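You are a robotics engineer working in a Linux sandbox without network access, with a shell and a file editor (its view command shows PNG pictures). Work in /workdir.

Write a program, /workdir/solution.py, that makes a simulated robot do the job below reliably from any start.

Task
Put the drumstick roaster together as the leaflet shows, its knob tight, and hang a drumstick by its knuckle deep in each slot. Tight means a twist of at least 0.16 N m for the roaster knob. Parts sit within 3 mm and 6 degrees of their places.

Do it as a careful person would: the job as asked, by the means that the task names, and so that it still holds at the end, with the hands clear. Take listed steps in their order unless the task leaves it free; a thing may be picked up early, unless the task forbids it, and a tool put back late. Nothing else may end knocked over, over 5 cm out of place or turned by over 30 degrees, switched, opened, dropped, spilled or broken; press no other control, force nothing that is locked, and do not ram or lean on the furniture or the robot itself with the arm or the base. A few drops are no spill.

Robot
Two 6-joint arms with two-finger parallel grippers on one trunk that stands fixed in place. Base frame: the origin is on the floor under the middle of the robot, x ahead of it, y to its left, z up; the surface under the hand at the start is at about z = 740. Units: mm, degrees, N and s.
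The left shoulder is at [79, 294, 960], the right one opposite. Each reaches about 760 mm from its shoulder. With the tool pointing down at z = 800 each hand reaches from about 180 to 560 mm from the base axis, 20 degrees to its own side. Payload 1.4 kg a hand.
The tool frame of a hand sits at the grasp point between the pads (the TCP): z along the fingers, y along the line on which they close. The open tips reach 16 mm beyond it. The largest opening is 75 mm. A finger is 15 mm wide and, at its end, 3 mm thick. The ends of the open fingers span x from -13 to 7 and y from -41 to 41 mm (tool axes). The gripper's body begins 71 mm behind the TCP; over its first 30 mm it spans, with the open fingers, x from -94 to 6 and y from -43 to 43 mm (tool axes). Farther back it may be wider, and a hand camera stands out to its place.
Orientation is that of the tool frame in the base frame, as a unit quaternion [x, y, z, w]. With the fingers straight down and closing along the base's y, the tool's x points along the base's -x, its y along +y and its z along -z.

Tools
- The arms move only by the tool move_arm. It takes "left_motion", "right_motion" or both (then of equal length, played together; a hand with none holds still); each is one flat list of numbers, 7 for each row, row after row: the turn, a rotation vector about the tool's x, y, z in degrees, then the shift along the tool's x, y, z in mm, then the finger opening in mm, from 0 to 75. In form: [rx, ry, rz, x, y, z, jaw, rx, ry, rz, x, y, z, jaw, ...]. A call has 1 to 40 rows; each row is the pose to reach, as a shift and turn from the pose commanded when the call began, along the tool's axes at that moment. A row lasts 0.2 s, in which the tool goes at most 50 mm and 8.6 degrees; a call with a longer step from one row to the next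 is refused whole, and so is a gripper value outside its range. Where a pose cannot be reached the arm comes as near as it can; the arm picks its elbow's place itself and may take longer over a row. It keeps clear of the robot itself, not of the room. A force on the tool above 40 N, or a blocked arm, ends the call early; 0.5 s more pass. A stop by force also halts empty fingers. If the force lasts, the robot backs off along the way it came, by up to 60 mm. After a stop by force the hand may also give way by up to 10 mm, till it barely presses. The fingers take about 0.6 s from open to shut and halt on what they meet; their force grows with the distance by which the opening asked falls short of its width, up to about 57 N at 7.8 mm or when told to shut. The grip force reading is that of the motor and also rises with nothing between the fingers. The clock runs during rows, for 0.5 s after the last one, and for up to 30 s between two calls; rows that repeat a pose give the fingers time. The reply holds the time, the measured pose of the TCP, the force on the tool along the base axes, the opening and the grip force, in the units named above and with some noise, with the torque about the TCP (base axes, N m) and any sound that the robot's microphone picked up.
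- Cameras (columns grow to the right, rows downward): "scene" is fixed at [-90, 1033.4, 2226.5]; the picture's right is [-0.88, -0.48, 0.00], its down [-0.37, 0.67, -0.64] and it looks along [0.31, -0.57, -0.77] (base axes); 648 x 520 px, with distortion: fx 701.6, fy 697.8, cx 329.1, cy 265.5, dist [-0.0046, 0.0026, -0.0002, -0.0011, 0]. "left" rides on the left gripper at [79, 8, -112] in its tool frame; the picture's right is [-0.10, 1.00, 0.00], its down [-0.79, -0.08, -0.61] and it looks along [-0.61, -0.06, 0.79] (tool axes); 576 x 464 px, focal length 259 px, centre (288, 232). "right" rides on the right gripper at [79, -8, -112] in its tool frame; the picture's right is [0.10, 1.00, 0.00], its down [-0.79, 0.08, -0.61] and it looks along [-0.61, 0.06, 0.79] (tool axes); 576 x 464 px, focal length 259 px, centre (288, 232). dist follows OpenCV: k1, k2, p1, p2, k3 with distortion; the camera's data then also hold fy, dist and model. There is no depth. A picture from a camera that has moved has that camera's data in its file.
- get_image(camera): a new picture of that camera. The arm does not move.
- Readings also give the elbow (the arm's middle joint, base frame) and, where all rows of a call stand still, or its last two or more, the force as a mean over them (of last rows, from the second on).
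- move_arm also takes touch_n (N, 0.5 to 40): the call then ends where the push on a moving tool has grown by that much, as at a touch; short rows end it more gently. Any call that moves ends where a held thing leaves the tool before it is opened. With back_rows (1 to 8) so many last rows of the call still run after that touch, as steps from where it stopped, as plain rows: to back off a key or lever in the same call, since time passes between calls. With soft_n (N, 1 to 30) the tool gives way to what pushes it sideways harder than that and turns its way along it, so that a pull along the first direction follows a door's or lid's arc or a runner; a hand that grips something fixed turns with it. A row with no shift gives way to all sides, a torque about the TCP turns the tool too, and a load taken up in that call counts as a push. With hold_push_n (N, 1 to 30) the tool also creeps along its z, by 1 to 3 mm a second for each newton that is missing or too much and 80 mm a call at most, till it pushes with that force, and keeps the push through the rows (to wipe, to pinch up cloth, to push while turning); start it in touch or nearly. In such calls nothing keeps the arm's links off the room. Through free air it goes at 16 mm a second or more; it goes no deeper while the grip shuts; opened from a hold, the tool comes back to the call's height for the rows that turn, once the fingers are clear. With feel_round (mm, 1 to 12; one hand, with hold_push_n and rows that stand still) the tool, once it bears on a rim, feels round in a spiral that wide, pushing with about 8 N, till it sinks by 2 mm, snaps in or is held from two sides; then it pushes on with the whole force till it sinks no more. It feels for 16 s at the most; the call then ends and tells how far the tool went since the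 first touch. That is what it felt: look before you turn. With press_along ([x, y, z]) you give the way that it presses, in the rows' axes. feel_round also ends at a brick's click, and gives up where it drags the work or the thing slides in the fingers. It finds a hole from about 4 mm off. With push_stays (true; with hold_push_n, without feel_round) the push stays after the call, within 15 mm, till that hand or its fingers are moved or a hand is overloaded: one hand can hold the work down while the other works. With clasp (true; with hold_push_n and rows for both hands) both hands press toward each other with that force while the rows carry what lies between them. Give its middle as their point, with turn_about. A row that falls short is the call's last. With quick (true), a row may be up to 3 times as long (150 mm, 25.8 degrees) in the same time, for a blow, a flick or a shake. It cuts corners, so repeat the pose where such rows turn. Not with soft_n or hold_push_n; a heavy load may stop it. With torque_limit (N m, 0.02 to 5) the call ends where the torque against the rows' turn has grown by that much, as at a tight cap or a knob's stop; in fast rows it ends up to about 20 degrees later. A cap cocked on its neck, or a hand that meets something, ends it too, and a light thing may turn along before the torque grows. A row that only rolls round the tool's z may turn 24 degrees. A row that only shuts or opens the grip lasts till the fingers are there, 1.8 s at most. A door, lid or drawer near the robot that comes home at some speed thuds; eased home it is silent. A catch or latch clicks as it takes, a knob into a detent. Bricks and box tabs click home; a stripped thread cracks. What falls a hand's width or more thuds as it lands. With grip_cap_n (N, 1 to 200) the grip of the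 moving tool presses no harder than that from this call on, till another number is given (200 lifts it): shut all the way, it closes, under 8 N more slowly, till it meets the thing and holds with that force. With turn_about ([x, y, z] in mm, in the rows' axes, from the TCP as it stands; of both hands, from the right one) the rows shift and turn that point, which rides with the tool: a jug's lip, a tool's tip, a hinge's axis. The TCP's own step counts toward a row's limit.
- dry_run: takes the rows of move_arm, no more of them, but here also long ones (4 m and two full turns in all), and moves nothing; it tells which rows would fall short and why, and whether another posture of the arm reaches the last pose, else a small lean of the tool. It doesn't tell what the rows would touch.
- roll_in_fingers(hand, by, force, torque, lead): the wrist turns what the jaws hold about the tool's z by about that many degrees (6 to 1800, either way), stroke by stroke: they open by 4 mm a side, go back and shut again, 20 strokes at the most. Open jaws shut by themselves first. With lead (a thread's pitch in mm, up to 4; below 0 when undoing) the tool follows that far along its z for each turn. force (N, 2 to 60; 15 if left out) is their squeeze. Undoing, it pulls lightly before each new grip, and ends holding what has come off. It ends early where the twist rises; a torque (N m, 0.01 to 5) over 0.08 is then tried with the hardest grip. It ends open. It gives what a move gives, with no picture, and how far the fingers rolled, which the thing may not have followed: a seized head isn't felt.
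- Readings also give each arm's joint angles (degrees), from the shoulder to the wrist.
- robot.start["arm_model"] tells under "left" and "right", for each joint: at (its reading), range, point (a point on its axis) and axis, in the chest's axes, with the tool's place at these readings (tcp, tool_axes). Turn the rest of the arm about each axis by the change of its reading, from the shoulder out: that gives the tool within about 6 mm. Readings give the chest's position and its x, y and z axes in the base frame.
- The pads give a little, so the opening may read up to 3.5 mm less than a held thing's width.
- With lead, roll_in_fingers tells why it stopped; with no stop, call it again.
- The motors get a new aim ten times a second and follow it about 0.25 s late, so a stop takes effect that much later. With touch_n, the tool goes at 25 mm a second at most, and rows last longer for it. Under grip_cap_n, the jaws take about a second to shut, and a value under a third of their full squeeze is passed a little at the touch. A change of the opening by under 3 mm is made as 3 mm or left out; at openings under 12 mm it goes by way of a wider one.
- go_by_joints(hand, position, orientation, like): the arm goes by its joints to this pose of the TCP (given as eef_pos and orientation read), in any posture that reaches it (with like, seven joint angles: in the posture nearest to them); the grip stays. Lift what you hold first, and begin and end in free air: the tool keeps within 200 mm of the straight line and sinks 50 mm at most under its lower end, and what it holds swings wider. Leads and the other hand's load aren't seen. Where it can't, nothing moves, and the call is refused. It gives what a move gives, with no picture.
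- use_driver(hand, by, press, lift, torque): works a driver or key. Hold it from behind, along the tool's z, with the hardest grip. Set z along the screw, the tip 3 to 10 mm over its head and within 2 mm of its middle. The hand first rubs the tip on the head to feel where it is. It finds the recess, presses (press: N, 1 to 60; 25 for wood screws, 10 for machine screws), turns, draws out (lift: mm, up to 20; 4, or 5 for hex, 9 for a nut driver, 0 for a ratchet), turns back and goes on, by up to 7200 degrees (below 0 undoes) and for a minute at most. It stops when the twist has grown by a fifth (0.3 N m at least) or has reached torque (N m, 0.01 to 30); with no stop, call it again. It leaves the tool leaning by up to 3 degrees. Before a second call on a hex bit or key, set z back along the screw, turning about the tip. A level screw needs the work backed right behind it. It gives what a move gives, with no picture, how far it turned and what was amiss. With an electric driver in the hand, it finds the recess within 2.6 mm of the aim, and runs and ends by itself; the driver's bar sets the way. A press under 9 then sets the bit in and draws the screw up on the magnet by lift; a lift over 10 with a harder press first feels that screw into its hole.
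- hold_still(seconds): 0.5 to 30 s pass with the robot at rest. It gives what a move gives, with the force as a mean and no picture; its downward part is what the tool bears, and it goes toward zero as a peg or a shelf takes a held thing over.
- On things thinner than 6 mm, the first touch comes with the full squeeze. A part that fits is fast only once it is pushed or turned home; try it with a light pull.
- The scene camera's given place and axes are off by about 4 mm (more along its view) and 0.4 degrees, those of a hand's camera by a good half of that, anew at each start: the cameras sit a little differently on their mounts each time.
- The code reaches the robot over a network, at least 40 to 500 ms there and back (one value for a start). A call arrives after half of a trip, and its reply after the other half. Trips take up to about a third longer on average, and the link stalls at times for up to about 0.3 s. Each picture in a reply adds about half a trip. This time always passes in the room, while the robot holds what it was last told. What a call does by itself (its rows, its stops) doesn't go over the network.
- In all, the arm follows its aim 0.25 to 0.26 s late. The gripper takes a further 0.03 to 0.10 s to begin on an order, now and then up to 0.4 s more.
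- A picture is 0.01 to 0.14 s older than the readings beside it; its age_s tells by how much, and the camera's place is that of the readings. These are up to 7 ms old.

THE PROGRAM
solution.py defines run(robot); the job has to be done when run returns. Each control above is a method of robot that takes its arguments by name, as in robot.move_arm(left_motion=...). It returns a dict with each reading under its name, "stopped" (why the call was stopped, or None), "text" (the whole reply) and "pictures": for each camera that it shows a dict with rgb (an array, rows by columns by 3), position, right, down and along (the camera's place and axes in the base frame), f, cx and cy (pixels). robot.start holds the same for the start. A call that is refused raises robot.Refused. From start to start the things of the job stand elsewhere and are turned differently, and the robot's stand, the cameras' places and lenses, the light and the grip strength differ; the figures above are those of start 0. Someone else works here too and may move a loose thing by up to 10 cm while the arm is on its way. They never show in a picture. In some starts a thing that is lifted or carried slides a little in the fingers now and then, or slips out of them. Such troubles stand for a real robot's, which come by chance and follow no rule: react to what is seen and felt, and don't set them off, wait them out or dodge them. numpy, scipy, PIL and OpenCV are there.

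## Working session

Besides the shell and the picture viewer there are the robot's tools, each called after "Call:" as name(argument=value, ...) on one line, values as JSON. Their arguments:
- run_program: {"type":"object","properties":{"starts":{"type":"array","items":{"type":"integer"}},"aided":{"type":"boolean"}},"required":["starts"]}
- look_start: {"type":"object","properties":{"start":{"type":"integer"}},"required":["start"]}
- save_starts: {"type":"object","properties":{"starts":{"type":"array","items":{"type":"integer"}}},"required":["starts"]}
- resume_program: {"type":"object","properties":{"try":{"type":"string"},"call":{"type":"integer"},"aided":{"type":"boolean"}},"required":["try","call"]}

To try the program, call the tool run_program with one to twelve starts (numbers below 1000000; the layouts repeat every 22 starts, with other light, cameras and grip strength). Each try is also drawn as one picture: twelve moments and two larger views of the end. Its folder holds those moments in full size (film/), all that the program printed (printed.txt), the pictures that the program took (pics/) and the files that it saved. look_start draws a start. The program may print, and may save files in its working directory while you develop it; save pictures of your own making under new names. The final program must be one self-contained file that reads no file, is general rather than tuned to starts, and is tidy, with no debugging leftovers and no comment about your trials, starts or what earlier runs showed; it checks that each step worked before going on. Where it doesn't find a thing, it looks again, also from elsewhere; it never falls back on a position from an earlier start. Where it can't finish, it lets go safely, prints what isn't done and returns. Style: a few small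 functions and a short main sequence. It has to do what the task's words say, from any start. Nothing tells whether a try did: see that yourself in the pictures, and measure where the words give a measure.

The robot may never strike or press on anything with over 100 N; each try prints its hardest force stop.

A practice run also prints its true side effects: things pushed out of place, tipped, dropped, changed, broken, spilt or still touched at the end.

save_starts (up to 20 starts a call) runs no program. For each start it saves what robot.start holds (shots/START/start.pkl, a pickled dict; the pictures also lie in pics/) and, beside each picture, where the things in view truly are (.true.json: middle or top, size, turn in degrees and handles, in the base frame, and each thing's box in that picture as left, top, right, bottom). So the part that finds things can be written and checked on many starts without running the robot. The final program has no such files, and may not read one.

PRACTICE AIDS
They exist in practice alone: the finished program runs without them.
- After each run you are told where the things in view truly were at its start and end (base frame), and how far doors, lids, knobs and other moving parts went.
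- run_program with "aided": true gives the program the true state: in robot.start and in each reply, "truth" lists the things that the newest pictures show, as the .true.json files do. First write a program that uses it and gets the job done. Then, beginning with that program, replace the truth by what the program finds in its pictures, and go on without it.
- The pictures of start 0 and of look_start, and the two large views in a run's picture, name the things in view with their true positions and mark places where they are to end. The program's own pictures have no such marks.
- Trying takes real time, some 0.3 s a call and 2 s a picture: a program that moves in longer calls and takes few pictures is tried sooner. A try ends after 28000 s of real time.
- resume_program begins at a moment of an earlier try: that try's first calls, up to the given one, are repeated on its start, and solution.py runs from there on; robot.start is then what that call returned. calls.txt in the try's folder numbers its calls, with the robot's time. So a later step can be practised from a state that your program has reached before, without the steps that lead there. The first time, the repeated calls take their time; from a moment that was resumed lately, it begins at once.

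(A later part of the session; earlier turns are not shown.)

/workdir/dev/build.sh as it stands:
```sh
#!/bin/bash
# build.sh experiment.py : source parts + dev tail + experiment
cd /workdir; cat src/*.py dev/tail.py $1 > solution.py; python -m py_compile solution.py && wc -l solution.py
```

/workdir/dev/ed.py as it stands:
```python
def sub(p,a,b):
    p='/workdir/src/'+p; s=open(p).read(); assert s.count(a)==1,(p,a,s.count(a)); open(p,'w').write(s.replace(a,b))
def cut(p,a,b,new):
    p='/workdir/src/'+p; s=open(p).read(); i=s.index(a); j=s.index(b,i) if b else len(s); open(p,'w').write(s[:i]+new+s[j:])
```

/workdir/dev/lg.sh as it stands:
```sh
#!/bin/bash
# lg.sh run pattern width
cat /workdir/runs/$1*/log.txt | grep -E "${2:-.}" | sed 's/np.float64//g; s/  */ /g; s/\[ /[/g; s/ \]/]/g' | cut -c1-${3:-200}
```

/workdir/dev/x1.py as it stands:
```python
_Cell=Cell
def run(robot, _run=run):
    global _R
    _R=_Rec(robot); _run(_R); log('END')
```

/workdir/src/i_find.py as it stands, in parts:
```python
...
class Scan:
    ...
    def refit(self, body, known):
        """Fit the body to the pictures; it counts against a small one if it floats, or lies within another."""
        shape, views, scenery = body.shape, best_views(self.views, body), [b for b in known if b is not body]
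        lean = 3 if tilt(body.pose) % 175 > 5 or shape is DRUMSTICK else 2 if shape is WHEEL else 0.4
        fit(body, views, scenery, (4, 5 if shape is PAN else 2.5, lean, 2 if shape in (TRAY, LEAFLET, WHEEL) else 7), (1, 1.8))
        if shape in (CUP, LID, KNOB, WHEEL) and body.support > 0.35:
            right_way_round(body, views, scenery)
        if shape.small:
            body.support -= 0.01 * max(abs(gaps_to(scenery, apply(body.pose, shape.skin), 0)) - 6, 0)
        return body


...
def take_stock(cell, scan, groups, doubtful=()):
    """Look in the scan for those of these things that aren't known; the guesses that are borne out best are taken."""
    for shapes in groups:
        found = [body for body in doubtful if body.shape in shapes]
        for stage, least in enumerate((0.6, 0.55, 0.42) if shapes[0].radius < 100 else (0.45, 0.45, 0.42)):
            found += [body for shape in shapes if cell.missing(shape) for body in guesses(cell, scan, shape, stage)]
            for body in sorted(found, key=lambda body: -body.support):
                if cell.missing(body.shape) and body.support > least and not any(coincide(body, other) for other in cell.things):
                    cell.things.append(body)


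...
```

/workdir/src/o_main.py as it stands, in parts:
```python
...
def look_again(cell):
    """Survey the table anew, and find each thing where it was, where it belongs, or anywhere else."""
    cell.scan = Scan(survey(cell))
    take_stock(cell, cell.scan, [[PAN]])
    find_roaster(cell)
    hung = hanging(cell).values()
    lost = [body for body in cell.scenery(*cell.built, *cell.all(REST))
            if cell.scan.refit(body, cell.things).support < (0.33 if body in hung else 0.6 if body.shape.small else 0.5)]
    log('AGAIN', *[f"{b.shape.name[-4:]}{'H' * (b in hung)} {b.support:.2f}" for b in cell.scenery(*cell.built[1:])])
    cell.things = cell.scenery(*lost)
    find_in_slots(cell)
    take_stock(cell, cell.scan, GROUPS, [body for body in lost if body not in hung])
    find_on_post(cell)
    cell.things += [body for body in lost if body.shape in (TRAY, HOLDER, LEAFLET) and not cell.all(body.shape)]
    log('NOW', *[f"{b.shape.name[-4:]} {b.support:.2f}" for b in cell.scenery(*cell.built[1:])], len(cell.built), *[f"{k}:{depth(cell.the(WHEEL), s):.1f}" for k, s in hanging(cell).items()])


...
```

```bash
cat /tmp/bash_jobs.1000/71a30e919dfe/stdout | tail -4; cat /tmp/bash_jobs.1000/71a30e919dfe/stderr | tail; cat /tmp/bash_jobs.1000/71a30e919dfe/rc; ps aux | grep t45 | head -3
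```

```text
ns/031_start19/cp_38.pkl 283  pan 0.59(6) y0 heel 0.66(3) 0.76 0.70 0.67 0.67 0.66 0.65 0.63 0.63 tray 0.59(-1) flet 0.65(-1) lder 0.63(-1)  lid 0.64(6) tube 0.64(6) knob 0.61(6)  cup 0.54(5) post 0.54(6)
uns/030_start4/cp_38.pkl 58  pan 0.68(11) y-2 heel 0.71(19) 0.75 0.72 0.72 0.67 0.66 0.63 0.61 0.59 tray 0.56(-1) flet 0.63(-1) lder 0.78(20)  lid 0.81(9) tube 0.79(12) knob 0.70(18) post 0.65(21)  cup 0.60(21)
uns/021_start1/cp_36.pkl 55  pan 0.73(11) y-1 heel 0.77(18) 0.72 0.69 0.69 0.69 0.67 0.67 0.65 0.61 tray 0.60(7) flet 0.68(-1) lder 0.82(18) tube 0.82(15)  lid 0.75(21) knob 0.67(17)  cup 0.65(14) post 0.61(18)
uns/021_start7/cp_36.pkl 54  pan 0.76(20) y-2 heel 0.78(28) 0.70 0.69 0.69 0.68 0.67 0.67 0.61 0.60 tray 0.61(15) flet 0.70(-1) lder 0.83(-1) knob 0.76(33) tube 0.75(28)  cup 0.75(21)  lid 0.69(32) post 0.69(24)
0
agent     7332  0.0  0.0   4320  2656 ?        S    01:11   0:00 grep t45
```

```bash
cd /workdir/dev; cat > e1.py <<'E'
from ed import *
sub('i_find.py','(0.6, 0.55, 0.42) if','(0.56, 0.5, 0.42) if')
sub('i_find.py','WHEEL) and body.support > 0.35','WHEEL) and body.support > 0.38')
sub('o_main.py','0.6 if body.shape.small else 0.5','0.56 if body.shape.small else 0.5')
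E
python e1.py; cd ..; dev/build.sh dev/x1.py; rm -rf runs/00* runs/01* runs/02[2-9]*; du -sh runs
```

```text
2164 solution.py
11G	runs
```

Call:
run_program(starts=[9,13,22,45], aided=true)

```text
start 9: the program ran to its end; ended at 566 s after 270 calls; force stops 0; side effects: none; picture: runs/032_start9/film.png
truly, at the start (base frame, mm): roaster pan middle [498.0, -186.0, 758.0], turned -95.0 degrees; roaster post middle [542.0, -738.0, 754.0], turned -163.0 degrees; smoke cup middle [318.0, -123.0, 756.0], turned 52.0 degrees; smoke cup lid middle [303.0, -460.0, 750.0], turned -33.0 degrees; spacer tube middle [319.0, -576.0, 775.0], turned -88.0 degrees; slotted wheel middle [500.0, -430.0, 761.0], turned -90.0 degrees; chicken drumstick middle [376.0, 247.0, 762.0], turned 146.0 degrees; chicken drumstick middle [441.0, 233.0, 762.0], turned -31.0 degrees; chicken drumstick middle [507.0, 219.0, 762.0], turned 142.0 degrees; chicken drumstick middle [572.0, 205.0, 762.0], turned -31.0 degrees; chicken drumstick middle [346.0, 108.0, 762.0], turned 147.0 degrees; chicken drumstick middle [412.0, 94.0, 762.0], turned -37.0 degrees; chicken drumstick middle [477.0, 80.0, 762.0], turned 150.0 degrees; chicken drumstick middle [543.0, 66.0, 762.0], turned -35.0 degrees; roaster knob middle [281.0, -262.0, 753.0], turned 10.0 degrees; post holder middle [512.0, -587.0, 759.0], turned -73.0 degrees
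truly, at the end (base frame, mm): roaster pan middle [498.0, -186.0, 758.0], turned -95.0 degrees; roaster post middle [383.0, -484.0, 753.0], turned 177.0 degrees; smoke cup middle [318.0, -123.0, 756.0], turned 52.0 degrees; smoke cup lid middle [303.0, -460.0, 750.0], turned -33.0 degrees; spacer tube middle [319.0, -576.0, 775.0], turned -88.0 degrees; slotted wheel middle [500.0, -430.0, 761.0], turned -90.0 degrees; chicken drumstick middle [376.0, 247.0, 762.0], turned 146.0 degrees; chicken drumstick middle [441.0, 233.0, 762.0], turned -31.0 degrees; chicken drumstick middle [507.0, 219.0, 762.0], turned 142.0 degrees; chicken drumstick middle [572.0, 205.0, 762.0], turned -31.0 degrees; chicken drumstick middle [346.0, 108.0, 762.0], turned 147.0 degrees; chicken drumstick middle [412.0, 94.0, 762.0], turned -37.0 degrees; chicken drumstick middle [477.0, 80.0, 762.0], turned 150.0 degrees; chicken drumstick middle [543.0, 66.0, 762.0], turned -35.0 degrees; roaster knob middle [281.0, -262.0, 753.0], turned 10.0 degrees; post holder middle [512.0, -587.0, 759.0], turned -73.0 degrees
Starting over: the fingers didn't close well on the roaster post
Starting over: no grip will do for the roaster post
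Starting over: the roaster post had to be put down, to be gripped anew
Starting over: a pose is beyond the right arm's reach
Starting over: no grip will do for the roaster post
Starting over: a pose is beyond the right arm's reach
Not done: fit the roaster post, fit the smoke cup, fit the smoke cup lid, fit the spacer tube, fit the slotted wheel, fit the roaster knob, tighten the knob, hang a drumstick, hang a drumstick, hang a drumstick, hang a drumstick, hang a drumstick, hang a drumstick, hang a drumstick, hang a drumstick

start 13: the program ran to its end; ended at 1777 s after 764 calls; force stops 0; side effects: none; picture: runs/032_start13/film.png
truly, at the start (base frame, mm): roaster pan middle [546.0, -181.0, 758.0], turned 95.0 degrees; roaster post middle [465.0, -395.0, 830.0], turned -106.0 degrees; smoke cup middle [388.0, -429.0, 756.0], turned 2.0 degrees; smoke cup lid middle [427.0, -539.0, 750.0], turned 2.0 degrees; spacer tube middle [416.0, -628.0, 775.0], turned -100.0 degrees; slotted wheel middle [606.0, -425.0, 761.0], turned -87.0 degrees; chicken drumstick middle [451.0, 260.0, 762.0], turned 144.0 degrees; chicken drumstick middle [516.0, 244.0, 762.0], turned -33.0 degrees; chicken drumstick middle [581.0, 228.0, 762.0], turned 140.0 degrees; chicken drumstick middle [646.0, 211.0, 762.0], turned -33.0 degrees; chicken drumstick middle [416.0, 122.0, 762.0], turned 145.0 degrees; chicken drumstick middle [481.0, 106.0, 762.0], turned -39.0 degrees; chicken drumstick middle [546.0, 90.0, 762.0], turned 148.0 degrees; chicken drumstick middle [611.0, 74.0, 762.0], turned -37.0 degrees; roaster knob middle [512.0, -649.0, 753.0], turned 142.0 degrees; post holder middle [620.0, -570.0, 759.0], turned -90.0 degrees
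truly, at the end (base frame, mm): roaster pan middle [460.0, -287.0, 758.0], turned 95.0 degrees; smoke cup middle [460.0, -285.0, 796.0], turned -10.0 degrees; smoke cup lid middle [460.0, -286.0, 816.0], turned 58.0 degrees; spacer tube middle [459.0, -285.0, 862.0], turned -58.0 degrees; slotted wheel middle [460.0, -287.0, 906.0], turned -90.0 degrees; chicken drumstick middle [508.0, -241.0, 855.0], turned -131.0 degrees; chicken drumstick middle [506.0, -334.0, 855.0], turned 152.0 degrees; chicken drumstick middle [461.0, -220.0, 855.0], turned -130.0 degrees; chicken drumstick middle [394.0, -287.0, 855.0], turned -91.0 degrees; chicken drumstick middle [414.0, -239.0, 855.0], turned -129.0 degrees; chicken drumstick middle [527.0, -288.0, 855.0], turned -146.0 degrees; chicken drumstick middle [458.0, -353.0, 855.0], turned -143.0 degrees; chicken drumstick middle [412.0, -334.0, 855.0], turned -129.0 degrees; roaster knob middle [460.0, -287.0, 929.0], turned -162.0 degrees; wheel rest middle [606.0, -425.0, 746.0], turned -87.0 degrees; post holder middle [620.0, -570.0, 759.0], turned -90.0 degrees
The roaster is put together, and a drumstick hangs in each slot.

start 22: the program ran to its end; ended at 1795 s after 814 calls; force stops 0; side effects: none; picture: runs/032_start22/film.png
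truly, at the start (base frame, mm): roaster pan middle [536.0, 16.0, 758.0], turned -94.0 degrees; roaster post middle [503.0, -395.0, 830.0], turned 95.0 degrees; smoke cup middle [365.0, 111.0, 756.0], turned 54.0 degrees; smoke cup lid middle [415.0, -439.0, 750.0], turned 142.0 degrees; spacer tube middle [362.0, -116.0, 775.0], turned -149.0 degrees; slotted wheel middle [550.0, -230.0, 761.0], turned -90.0 degrees; chicken drumstick middle [443.0, 401.0, 762.0], turned 163.0 degrees; chicken drumstick middle [509.0, 407.0, 762.0], turned -14.0 degrees; chicken drumstick middle [576.0, 413.0, 762.0], turned 159.0 degrees; chicken drumstick middle [643.0, 418.0, 762.0], turned -14.0 degrees; chicken drumstick middle [455.0, 259.0, 762.0], turned 164.0 degrees; chicken drumstick middle [522.0, 265.0, 762.0], turned -20.0 degrees; chicken drumstick middle [589.0, 271.0, 762.0], turned 167.0 degrees; chicken drumstick middle [655.0, 277.0, 762.0], turned -18.0 degrees; roaster knob middle [421.0, -210.0, 753.0], turned -64.0 degrees; post holder middle [560.0, -382.0, 759.0], turned -83.0 degrees
truly, at the end (base frame, mm): roaster pan middle [411.0, -133.0, 758.0], turned -95.0 degrees; smoke cup middle [413.0, -132.0, 796.0], turned 1.0 degrees; smoke cup lid middle [413.0, -133.0, 816.0], turned 161.0 degrees; slotted wheel middle [412.0, -132.0, 906.0], turned -100.0 degrees; chicken drumstick middle [401.0, -198.0, 855.0], turned -103.0 degrees; chicken drumstick middle [449.0, -187.0, 855.0], turned -106.0 degrees; chicken drumstick middle [466.0, -94.0, 855.0], turned -111.0 degrees; chicken drumstick middle [346.0, -122.0, 855.0], turned -119.0 degrees; chicken drumstick middle [373.0, -77.0, 855.0], turned -102.0 degrees; chicken drumstick middle [477.0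, -143.0, 855.0], turned -119.0 degrees; chicken drumstick middle [424.0, -67.0, 855.0], turned -96.0 degrees; chicken drumstick middle [358.0, -172.0, 855.0], turned -75.0 degrees; roaster knob middle [412.0, -133.0, 929.0], turned -23.0 degrees; sheet pan middle [549.0, 339.0, 746.0], turned -85.0 degrees; post holder middle [560.0, -382.0, 759.0], turned -83.0 degrees
Starting over: the left arm was stopped: stopped in row 11 (left hand): the held thing left the tool; the commanded pose is now the measured one
The roaster is put together, and a drumstick hangs in each slot.

start 45: the program ran to its end; ended at 745 s after 327 calls; force stops 0; side effects: dr leg6 is still touched; picture: runs/032_start45/film.png
truly, at the start (base frame, mm): roaster pan middle [433.0, -153.0, 758.0], turned 6.0 degrees; roaster post middle [588.0, -519.0, 830.0], turned -172.0 degrees; smoke cup middle [324.0, -366.0, 756.0], turned -59.0 degrees; smoke cup lid middle [486.0, -663.0, 750.0], turned -174.0 degrees; spacer tube middle [373.0, -446.0, 775.0], turned 125.0 degrees; slotted wheel middle [500.0, -380.0, 761.0], turned -90.0 degrees; chicken drumstick middle [330.0, 224.0, 762.0], turned 155.0 degrees; chicken drumstick middle [397.0, 221.0, 762.0], turned -22.0 degrees; chicken drumstick middle [464.0, 218.0, 762.0], turned 151.0 degrees; chicken drumstick middle [531.0, 214.0, 762.0], turned -22.0 degrees; chicken drumstick middle [323.0, 83.0, 762.0], turned 156.0 degrees; chicken drumstick middle [390.0, 79.0, 762.0], turned -28.0 degrees; chicken drumstick middle [457.0, 76.0, 762.0], turned 159.0 degrees; chicken drumstick middle [523.0, 72.0, 762.0], turned -26.0 degrees; roaster knob middle [282.0, -501.0, 753.0], turned 153.0 degrees; sheet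 pan middle [427.0, 148.0, 746.0], turned -93.0 degrees
truly, at the end (base frame, mm): roaster pan middle [433.0, -153.0, 758.0], turned 6.0 degrees; smoke cup middle [433.0, -154.0, 796.0], turned 163.0 degrees; smoke cup lid middle [434.0, -155.0, 816.0], turned -118.0 degrees; slotted wheel middle [433.0, -153.0, 906.0], turned -91.0 degrees; chicken drumstick middle [330.0, 224.0, 762.0], turned 155.0 degrees; chicken drumstick middle [397.0, 221.0, 762.0], turned -22.0 degrees; chicken drumstick middle [464.0, 218.0, 762.0], turned 151.0 degrees; chicken drumstick middle [323.0, 83.0, 762.0], turned 156.0 degrees; chicken drumstick middle [414.0, 92.0, 884.0], turned -91.0 degrees; chicken drumstick middle [457.0, 76.0, 762.0], turned 159.0 degrees; chicken drumstick middle [523.0, 72.0, 762.0], turned -26.0 degrees; roaster knob middle [433.0, -153.0, 929.0], turned -134.0 degrees; sheet pan middle [427.0, 148.0, 746.0], turned -93.0 degrees; post holder middle [520.0, -520.0, 759.0], turned -90.0 degrees; wheel rest middle [500.0, -380.0, 746.0], turned -90.0 degrees; leaflet middle [802.0, -49.0, 873.0], turned -92.0 degrees
Starting over: the drumstick isn't where it should be
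Starting over: the drumstick can't be brought to its place as it is held
Starting over: the drumstick can't be brought to its place as it is held
Starting over: the drumstick can't be brought to its place as it is held
Starting over: the drumstick can't be brought to its place as it is held
Starting over: the drumstick can't be brought to its place as it is held
Not done: hang a drumstick, hang a drumstick, hang a drumstick, hang a drumstick, hang a drumstick, hang a drumstick, hang a drumstick, hang a drumstick
```

```bash
cd /workdir; dev/lg.sh 032_start9 'FOUND|NOW|TROUBLE|PLAN|SEAT|gripped|locate|hold|put down|let go|true' 250 | cut -c1-250| head -50
```

```text
[1 2s 1c] let go left 75.0 75 None
[2 3s 1c] let go right 75.0 75 None
[38 66s 87c] FOUND pan 0.66 heel 0.75 tick 0.77 tick 0.76 tick 0.73 tick 0.73 tick 0.72 tick 0.72 tick 0.70 tick 0.69 tray 0.61 flet 0.69 lder 0.73 knob 0.77 lid 0.75 tube 0.72 cup 0.65 post 0.70 rest 0.00
[38 66s 92c] PLAN roaster post right 25.58 tool z [0.51 -0.44 -0.74] at [566.71 -722.41 752.28] [[0.89 0.45 -0.04]
[41 101s 93c] locate roaster post 0.66 [-0.3 -1.07 0.09 0.82 -1.4 0.14]
[41 101s 93c] true: post [542.0, -738.0, 754.0] err [24.71 14.64 -2.23] tilt 93/92.8 yaw -163/-160
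[43 103s 93c] locate roaster post 0.67 [1.4 -0.76 0.53 0.46 -1.9 -0.4]
[43 103s 93c] true: post [542.0, -738.0, 754.0] err [25.66 13.73 -1.53] tilt 93/92.6 yaw -163/-161
[49 114s 93c] gripped 15.1 50.6 [3.47 -2.1 6.05 -0.7 -0.9 -0.3]
[51 117s 93c] TROUBLE the fingers didn't close well on the roaster post [('fit_part', 1614), ('fetch', 1522), ('take_hold', 1501), ('close_on', 1512)]
[52 118s 93c] let go left 75.0 75 None
[53 120s 93c] let go right 34.0 33.7 None
[89 182s 136c] NOW pan 0.66 heel 0.74 tick 0.76 tick 0.74 tick 0.73 tick 0.70 tick 0.70 tick 0.69 tick 0.71 tick 0.68 tray 0.62 flet 0.70 lder 0.73 knob 0.79 lid 0.76 tube 0.79 cup 0.67 rest 0.00 post 0.60 1
[89 182s 139c] TROUBLE no grip will do for the roaster post [('fit_part', 1614), ('fetch', 1521), ('plan', 1417)]
[90 214s 139c] let go left 75.0 75 None
[91 215s 139c] let go right 34.0 33.7 None
[127 277s 149c] NOW pan 0.66 heel 0.72 tick 0.78 tick 0.74 tick 0.71 tick 0.69 tick 0.72 tick 0.72 tick 0.71 tick 0.68 tray 0.65 flet 0.73 lder 0.74 knob 0.74 lid 0.73 tube 0.67 cup 0.67 rest 0.00 post 0.64 1
[127 277s 153c] PLAN roaster post right 14.64 tool z [0.55 -0.51 -0.66] at [574.46 -719.97 752.28] [[-0.03 -1. -0.06]
[130 294s 153c] locate roaster post 0.64 [-0.78 0.51 -0.33 -0.2 -0.14 0.07]
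[130 294s 153c] true: post [549.0, -736.0, 753.0] err [24.77 16.6 -0.67] tilt 94/93.8 yaw -135/-56
[132 296s 154c] locate roaster post 0.68 [-0.07 -0.25 0.09 0.25 0.08 -0.22]
[132 296s 154c] true: post [549.0, -736.0, 753.0] err [24.45 16.12 -0.94] tilt 94/94.0 yaw -135/-57
[138 307s 154c] gripped 15.5 50.0 [1.6 0.28 0.46 0.07 -0.22 0.16]
[140 309s 154c] hold roaster post [0.6] [0.61 -0.11 0.31 0.59 -0.71 -0.36] 15.5
[142 313s 154c] hold roaster post [0.6] [-0.4 -0.43 0.09 0.35 -1.78 0.8] 15.5
[143 317s 154c] put down [3.6 -0.43 4.26 0.1 -0.75 0.1]
[146 321s 154c] TROUBLE the roaster post had to be put down, to be gripped anew [('fit_part', 1614), ('fetch', 1529)]
[147 323s 154c] let go left 75.0 75 None
[148 325s 154c] let go right 32.5 32.5 None
[184 387s 164c] NOW pan 0.66 heel 0.73 tick 0.74 tick 0.75 tick 0.70 tick 0.69 tick 0.68 tick 0.73 tick 0.71 tick 0.69 tray 0.62 flet 0.71 lder 0.74 knob 0.75 lid 0.75 tube 0.68 cup 0.65 rest 0.00 post 0.61 1
[184 387s 165c] PLAN roaster post right 8.66 tool z [0.01 0.46 -0.89] at [401.69 -472.34 752.24] None
[187 401s 165c] locate roaster post 0.58 [0.51 -0.41 0.74 0.46 4.7 0.32]
[187 401s 165c] true: post [383.0, -484.0, 753.0] err [19.18 11.29 -0.54] tilt 94/94.1 yaw 177/-125
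[187 401s 165c] TROUBLE a pose is beyond the right arm's reach [('fit_part', 1614), ('fetch', 1522), ('take_hold', 1494), ('go', 1004), ('solve', 863)]
[188 402s 165c] let go left 75.0 75 None
[189 404s 165c] let go right 74.3 75 None
[225 465s 174c] NOW pan 0.66 heel 0.73 tick 0.74 tick 0.75 tick 0.71 tick 0.69 tick 0.73 tick 0.71 tick 0.70 tick 0.68 tray 0.62 flet 0.66 lder 0.72 knob 0.78 lid 0.76 tube 0.75 cup 0.67 rest 0.00 post 0.58 1
[225 465s 178c] TROUBLE no grip will do for the roaster post [('fit_part', 1614), ('fetch', 1521), ('plan', 1417)]
[226 479s 178c] let go left 75.0 75 None
[227 480s 178c] let go right 74.3 75 None
[263 542s 187c] NOW pan 0.66 heel 0.72 tick 0.78 tick 0.73 tick 0.73 tick 0.69 tick 0.70 tick 0.73 tick 0.68 tick 0.68 tray 0.66 flet 0.68 lder 0.73 knob 0.73 lid 0.76 tube 0.66 cup 0.66 rest 0.00 post 0.61 1
[263 542s 191c] PLAN roaster post right 18.56 tool z [-0.07 0.43 -0.9] at [404.29 -472.64 753.49] None
[266 558s 191c] locate roaster post 0.56 [1.8 -12.58 -4.79 -0.57 22.69 1.2]
[266 558s 191c] true: post [383.0, -484.0, 753.0] err [22.48 -1.34 -2.47] tilt 94/93.4 yaw 177/-150
[266 558s 191c] TROUBLE a pose is beyond the right arm's reach [('fit_part', 1614), ('fetch', 1522), ('take_hold', 1494), ('go', 1004), ('solve', 863)]
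[267 560s 191c] let go left 75.0 75 None
[269 563s 191c] let go right 74.3 75 None
```

```bash
cd /workdir; dev/lg.sh 032_start45 '.' 260 | sed -n '/CHECKPOINT tight/,$p' | head -30
```

```text
[302 693s 115c] CHECKPOINT tight call 302
[302 693s 115c] PLAN drumstick left 2.94 tool z [0.05 -0.14 -0.99] at [382.96 76.04 762.61] None
[305 697s 116c] locate drumstick 0.62 [-0.7 0.41 -0.14 -0.09 0.06 0.32]
[305 697s 116c] true: stick [390.0, 79.0, 762.0] err [-8.09 -2.52 0.37] tilt 97/98.0 yaw -28/74
[307 700s 116c] locate drumstick 0.67 [-0.11 -0.27 -0.18 0.16 -0.08 -0.46]
[307 700s 116c] true: stick [390.0, 79.0, 762.0] err [-7.7 -2.83 0.37] tilt 97/97.8 yaw -28/74
[314 713s 116c] gripped 42.7 7.0 [0.11 0.31 1.18 0.12 -0.06 0.13]
[315 715s 116c] HANG slot 1 lean 22.5
[316 716s 116c] meeting 2.09 26.12 [389.73 67.55 936.95] [-2. 37. 25. 17. -61. -83.] [45. 16. 23. -4. 13. -13.] tilt 33.45
[319 727s 117c] locate drumstick 0.32 [-1.71 3.88 3.55 3.76 4.08 3.71]
[319 727s 117c] true: stick [414.0, 91.0, 886.0] err [-3.75 5.18 10.68] tilt 57/35.7 yaw -91/101
[319 727s 117c] TROUBLE the drumstick isn't where it should be [('hang_one', 1970), ('hand_over', 1867), ('locate', 1110), ('check', 1103)]
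[319 727s 117c] CHECKPOINT trouble call 319
[320 729s 117c] let go left 42.7 0 drumstick
[320 729s 117c] TROUBLE the drumstick can't be brought to its place as it is held [('let_go', 1563), ('put_down', 1544), ('best_way', 1376)]
[320 729s 117c] CHECKPOINT trouble call 320
[321 731s 117c] let go left 42.7 0 drumstick
[321 731s 117c] TROUBLE the drumstick can't be brought to its place as it is held [('let_go', 1563), ('put_down', 1544), ('best_way', 1376)]
[321 731s 117c] CHECKPOINT trouble call 321
[322 733s 117c] let go left 42.7 0 drumstick
[322 733s 117c] TROUBLE the drumstick can't be brought to its place as it is held [('let_go', 1563), ('put_down', 1544), ('best_way', 1376)]
[322 733s 117c] CHECKPOINT trouble call 322
[323 734s 117c] let go left 42.7 0 drumstick
[323 734s 117c] TROUBLE the drumstick can't be brought to its place as it is held [('let_go', 1563), ('put_down', 1544), ('best_way', 1376)]
[323 734s 118c] CHECKPOINT trouble call 323
[324 736s 118c] let go left 42.7 0 drumstick
[324 736s 118c] TROUBLE the drumstick can't be brought to its place as it is held [('let_go', 1563), ('put_down', 1544), ('best_way', 1376)]
[324 736s 118c] CHECKPOINT trouble call 324
[325 738s 118c] let go left 42.7 0 drumstick
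[326 740s 118c] let go right 74.9 75 None
```

```bash
cd /workdir; cat dev/sn.py; python dev/sn.py 032_start45 '0307*' '0319*'; dev/lg.sh 032_start22 'TROUBLE|NOW|HUNG|SEAT|STOP|knob h' 200;  dev/lg.sh 032_start13 'TROUBLE|NOW|HUNG|SEAT|STOP|hold r|hold s' 200
```

```text
import sys,glob,cv2,numpy as np
fs=[f for p in sys.argv[2:] for f in sorted(glob.glob(f'/workdir/runs/{sys.argv[1]}*/snap/{p}.jpg'))]
T=[]
for f in fs:
    im=cv2.imread(f)
    for k in range(0,im.shape[1],360):
        t=im[:,k:k+360].copy(); cv2.putText(t,f.split('/')[3][4:]+' '+f.split('/')[-1][:-4],(3,14),0,.5,(0,0,255),1); T.append(t)
n=4 if len(T)>3 else len(T)
T+=[T[0]*0]*(-len(T)%n)
cv2.imwrite('/workdir/viz/m1.png',np.vstack([np.hstack(T[i:i+n]) for i in range(0,len(T),n)]))
[72 160s 83c] SEAT [-0.1 0.08 -1.43 0.1 -0.05 -0.73]
[106 222s 87c] SEAT [1.07 0.05 -0.27 0.74 -1.09 2.81]
[139 284s 89c] SEAT [1.07 -0.68 0.05 -0.04 -0.21 0.42]
[171 337s 92c] SEAT [0.35 0.04 -1.06 -0.27 0.4 0.01]
[205 396s 95c] SEAT [-1.16 -0.17 0.41 0.02 -0.37 0.1]
[238 451s 97c] SEAT [0.39 0.49 1.56 0.44 -0.57 0.03]
[284 546s 101c] knob height [-0.53 -0.46 26.6]
[345 800s 102c] STOP stopped in row 32 (right hand): the torque grew by the amount asked; the commanded pose is now the measured one []
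[349 808s 103c] knob height [-0.35 -0.61 19.17]
[353 816s 103c] STOP stopped in row 5 (right hand): the torque grew by the amount asked; the commanded pose is now the measured one []
[406 924s 107c] HUNG 1 66.72 [-2.59 0.72 -2.1 0.29 1.51 -0.02]
[449 1013s 112c] HUNG 0 65.64 [-2.01 -0.24 -1.76 -0.34 0.64 0.01]
[497 1112s 116c] HUNG 2 66.64 [-2.17 -0.67 -2.25 -0.39 1.5 -0.03]
[542 1210s 122c] HUNG 7 65.73 [-2.84 -0.33 -1.09 -0.17 0.79 0.]
[587 1298s 126c] HUNG 3 66.75 [-1.71 0.89 -1.61 0.2 1.12 -0.02]
[630 1387s 131c] HUNG 6 66.67 [-0.5 0.33 -1.74 0.29 0.37 -0.]
[676 1485s 135c] HUNG 4 66.65 [-1.42 -0.5 -1.5 -0.17 0.68 0.]
[692 1520s 136c] STOP stopped in row 11 (left hand): the held thing left the tool; the commanded pose is now the measured one []
[692 1520s 136c] TROUBLE the left arm was stopped: stopped in row 11 (left hand): the held thing left the tool; the commanded pose is now the measured one [('hang_one', 1970), ('hand_over', 1864), ('g
[733 1595s 166c] NOW pan 0.75 tick 0.65 tick 0.59 tick 0.62 tick 0.59 tick 0.64 tick 0.70 tick 0.61 tray 0.50 flet 0.66 lder 0.81 rest 0.00 tick 0.47 7 4:66.1 1:66.9 3:66.9 2:66.6 6:67.5 7:66.8 0:66.6
[778 1724s 171c] HUNG 5 66.5 [0.26 -1.39 -1.52 -0.36 0.16 0.]
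[814 1795s 178c] NOW pan 0.75 tick 0.61 tick 0.51 tick 0.54 tick 0.55 tick 0.62 tick 0.61 tick 0.55 tray 0.54 flet 0.62 lder 0.82 rest 0.00 tick 0.63 7 4:65.9 1:67.7 3:66.7 2:66.2 6:68.2 7:67.4 0:67.7
[52 125s 69c] hold roaster post [0.67] [0.54 0.26 0.6 0.64 -0.08 0.93] 15.5
[55 135s 69c] hold roaster post [0.72] [0.77 0.13 -0.53 0.02 -0.58 1.26] 15.5
[70 160s 71c] SEAT [-0.28 0.44 -1.06 0.03 0.01 0.68]
[83 184s 73c] hold smoke cup [0.61] [-0.24 0.03 0.07 -0.39 1.31 -0.01] 53.6
[86 191s 73c] hold smoke cup [0.73] [-0.28 -0.18 0.73 0.36 -1.13 -0.01] 53.6
[104 225s 74c] SEAT [-0.28 0.44 -0.74 -0.29 0.64 4.61]
[117 252s 76c] hold smoke cup lid [0.52, 0.49, 0.14, 0.11, 0.11, -0.0, -0.01, -0.04] [1.08 -1.5 0.41 0.11 0.74 -0.01] 32.2
[119 257s 77c] hold smoke cup lid [0.59] [1.74 0.55 -0.61 0.66 -0.5 -0.] 31.8
[135 286s 78c] SEAT [0.14 0.44 -0.68 0.27 -0.01 0.23]
[148 310s 79c] hold spacer tube [0.71] [0.15 0.23 0.88 0.68 0.05 -0.01] 30.0
[151 318s 80c] hold spacer tube [0.71] [-0.05 0.04 0.05 0.03 0.12 -0.] 30.0
[168 349s 80c] SEAT [-0.72 0.87 -0.75 0.1 0.26 0.22]
[182 375s 81c] hold slotted wheel [0.71] [1.13 -0.3 -0.34 0.14 -0.11 0.17] 31.8
[184 380s 82c] hold slotted wheel [0.72] [-0.02 -0.02 -0.09 -0.07 0.12 -0.05] 31.8
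[200 408s 83c] SEAT [0.25 -0.78 1.45 0.06 0.2 -0.18]
[214 435s 84c] hold roaster knob [0.63] [1.23 -1.99 0.1 -0.93 -0.65 0.01] 36.6
[216 441s 84c] hold roaster knob [0.63] [-0.16 0.23 -0.33 0.19 0.71 -0.] 36.6
[234 471s 86c] SEAT [0.46 0.28 1.07 0.04 -0.49 0.04]
[343 840s 90c] STOP stopped in row 24 (right hand): the torque grew by the amount asked; the commanded pose is now the measured one []
[350 855s 91c] STOP stopped in row 9 (right hand): the torque grew by the amount asked; the commanded pose is now the measured one []
[400 965s 95c] HUNG 0 66.74 [-0.8 1.91 -2.32 1.56 0.55 -0.02]
[446 1060s 98c] HUNG 1 66.77 [-1.43 1.3 -1.39 0.86 1.1 -0.03]
[495 1175s 103c] HUNG 7 65.3 [-1.66 -0.2 -0.6 -0.06 -0.12 0.]
[542 1279s 107c] HUNG 2 66.05 [0.63 0.08 -2.09 0.31 -0.04 -0.01]
[590 1392s 114c] HUNG 6 65.96 [-3.31 1.92 -2.9 0.78 2.54 -0.02]
[636 1490s 118c] HUNG 3 66.88 [-0.71 0.63 -1.72 0.2 0.22 -0.]
[684 1608s 122c] HUNG 5 67.1 [-0.77 0.95 -1.92 0.7 0.12 -0.01]
[728 1704s 126c] HUNG 4 67.0 [-0.89 -0.94 -1.36 -0.51 0.21 0.01]
[764 1777s 132c] NOW pan 0.66 tick 0.69 tick 0.67 tick 0.59 tick 0.63 tick 0.64 tick 0.61 tick 0.65 tick 0.61 tray 0.59 flet 0.69 lder 0.74 rest 0.00 7 5:66.6 4:65.8 0:67.0 1:67.4 6:65.7 3:66.3 2:66.8
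```

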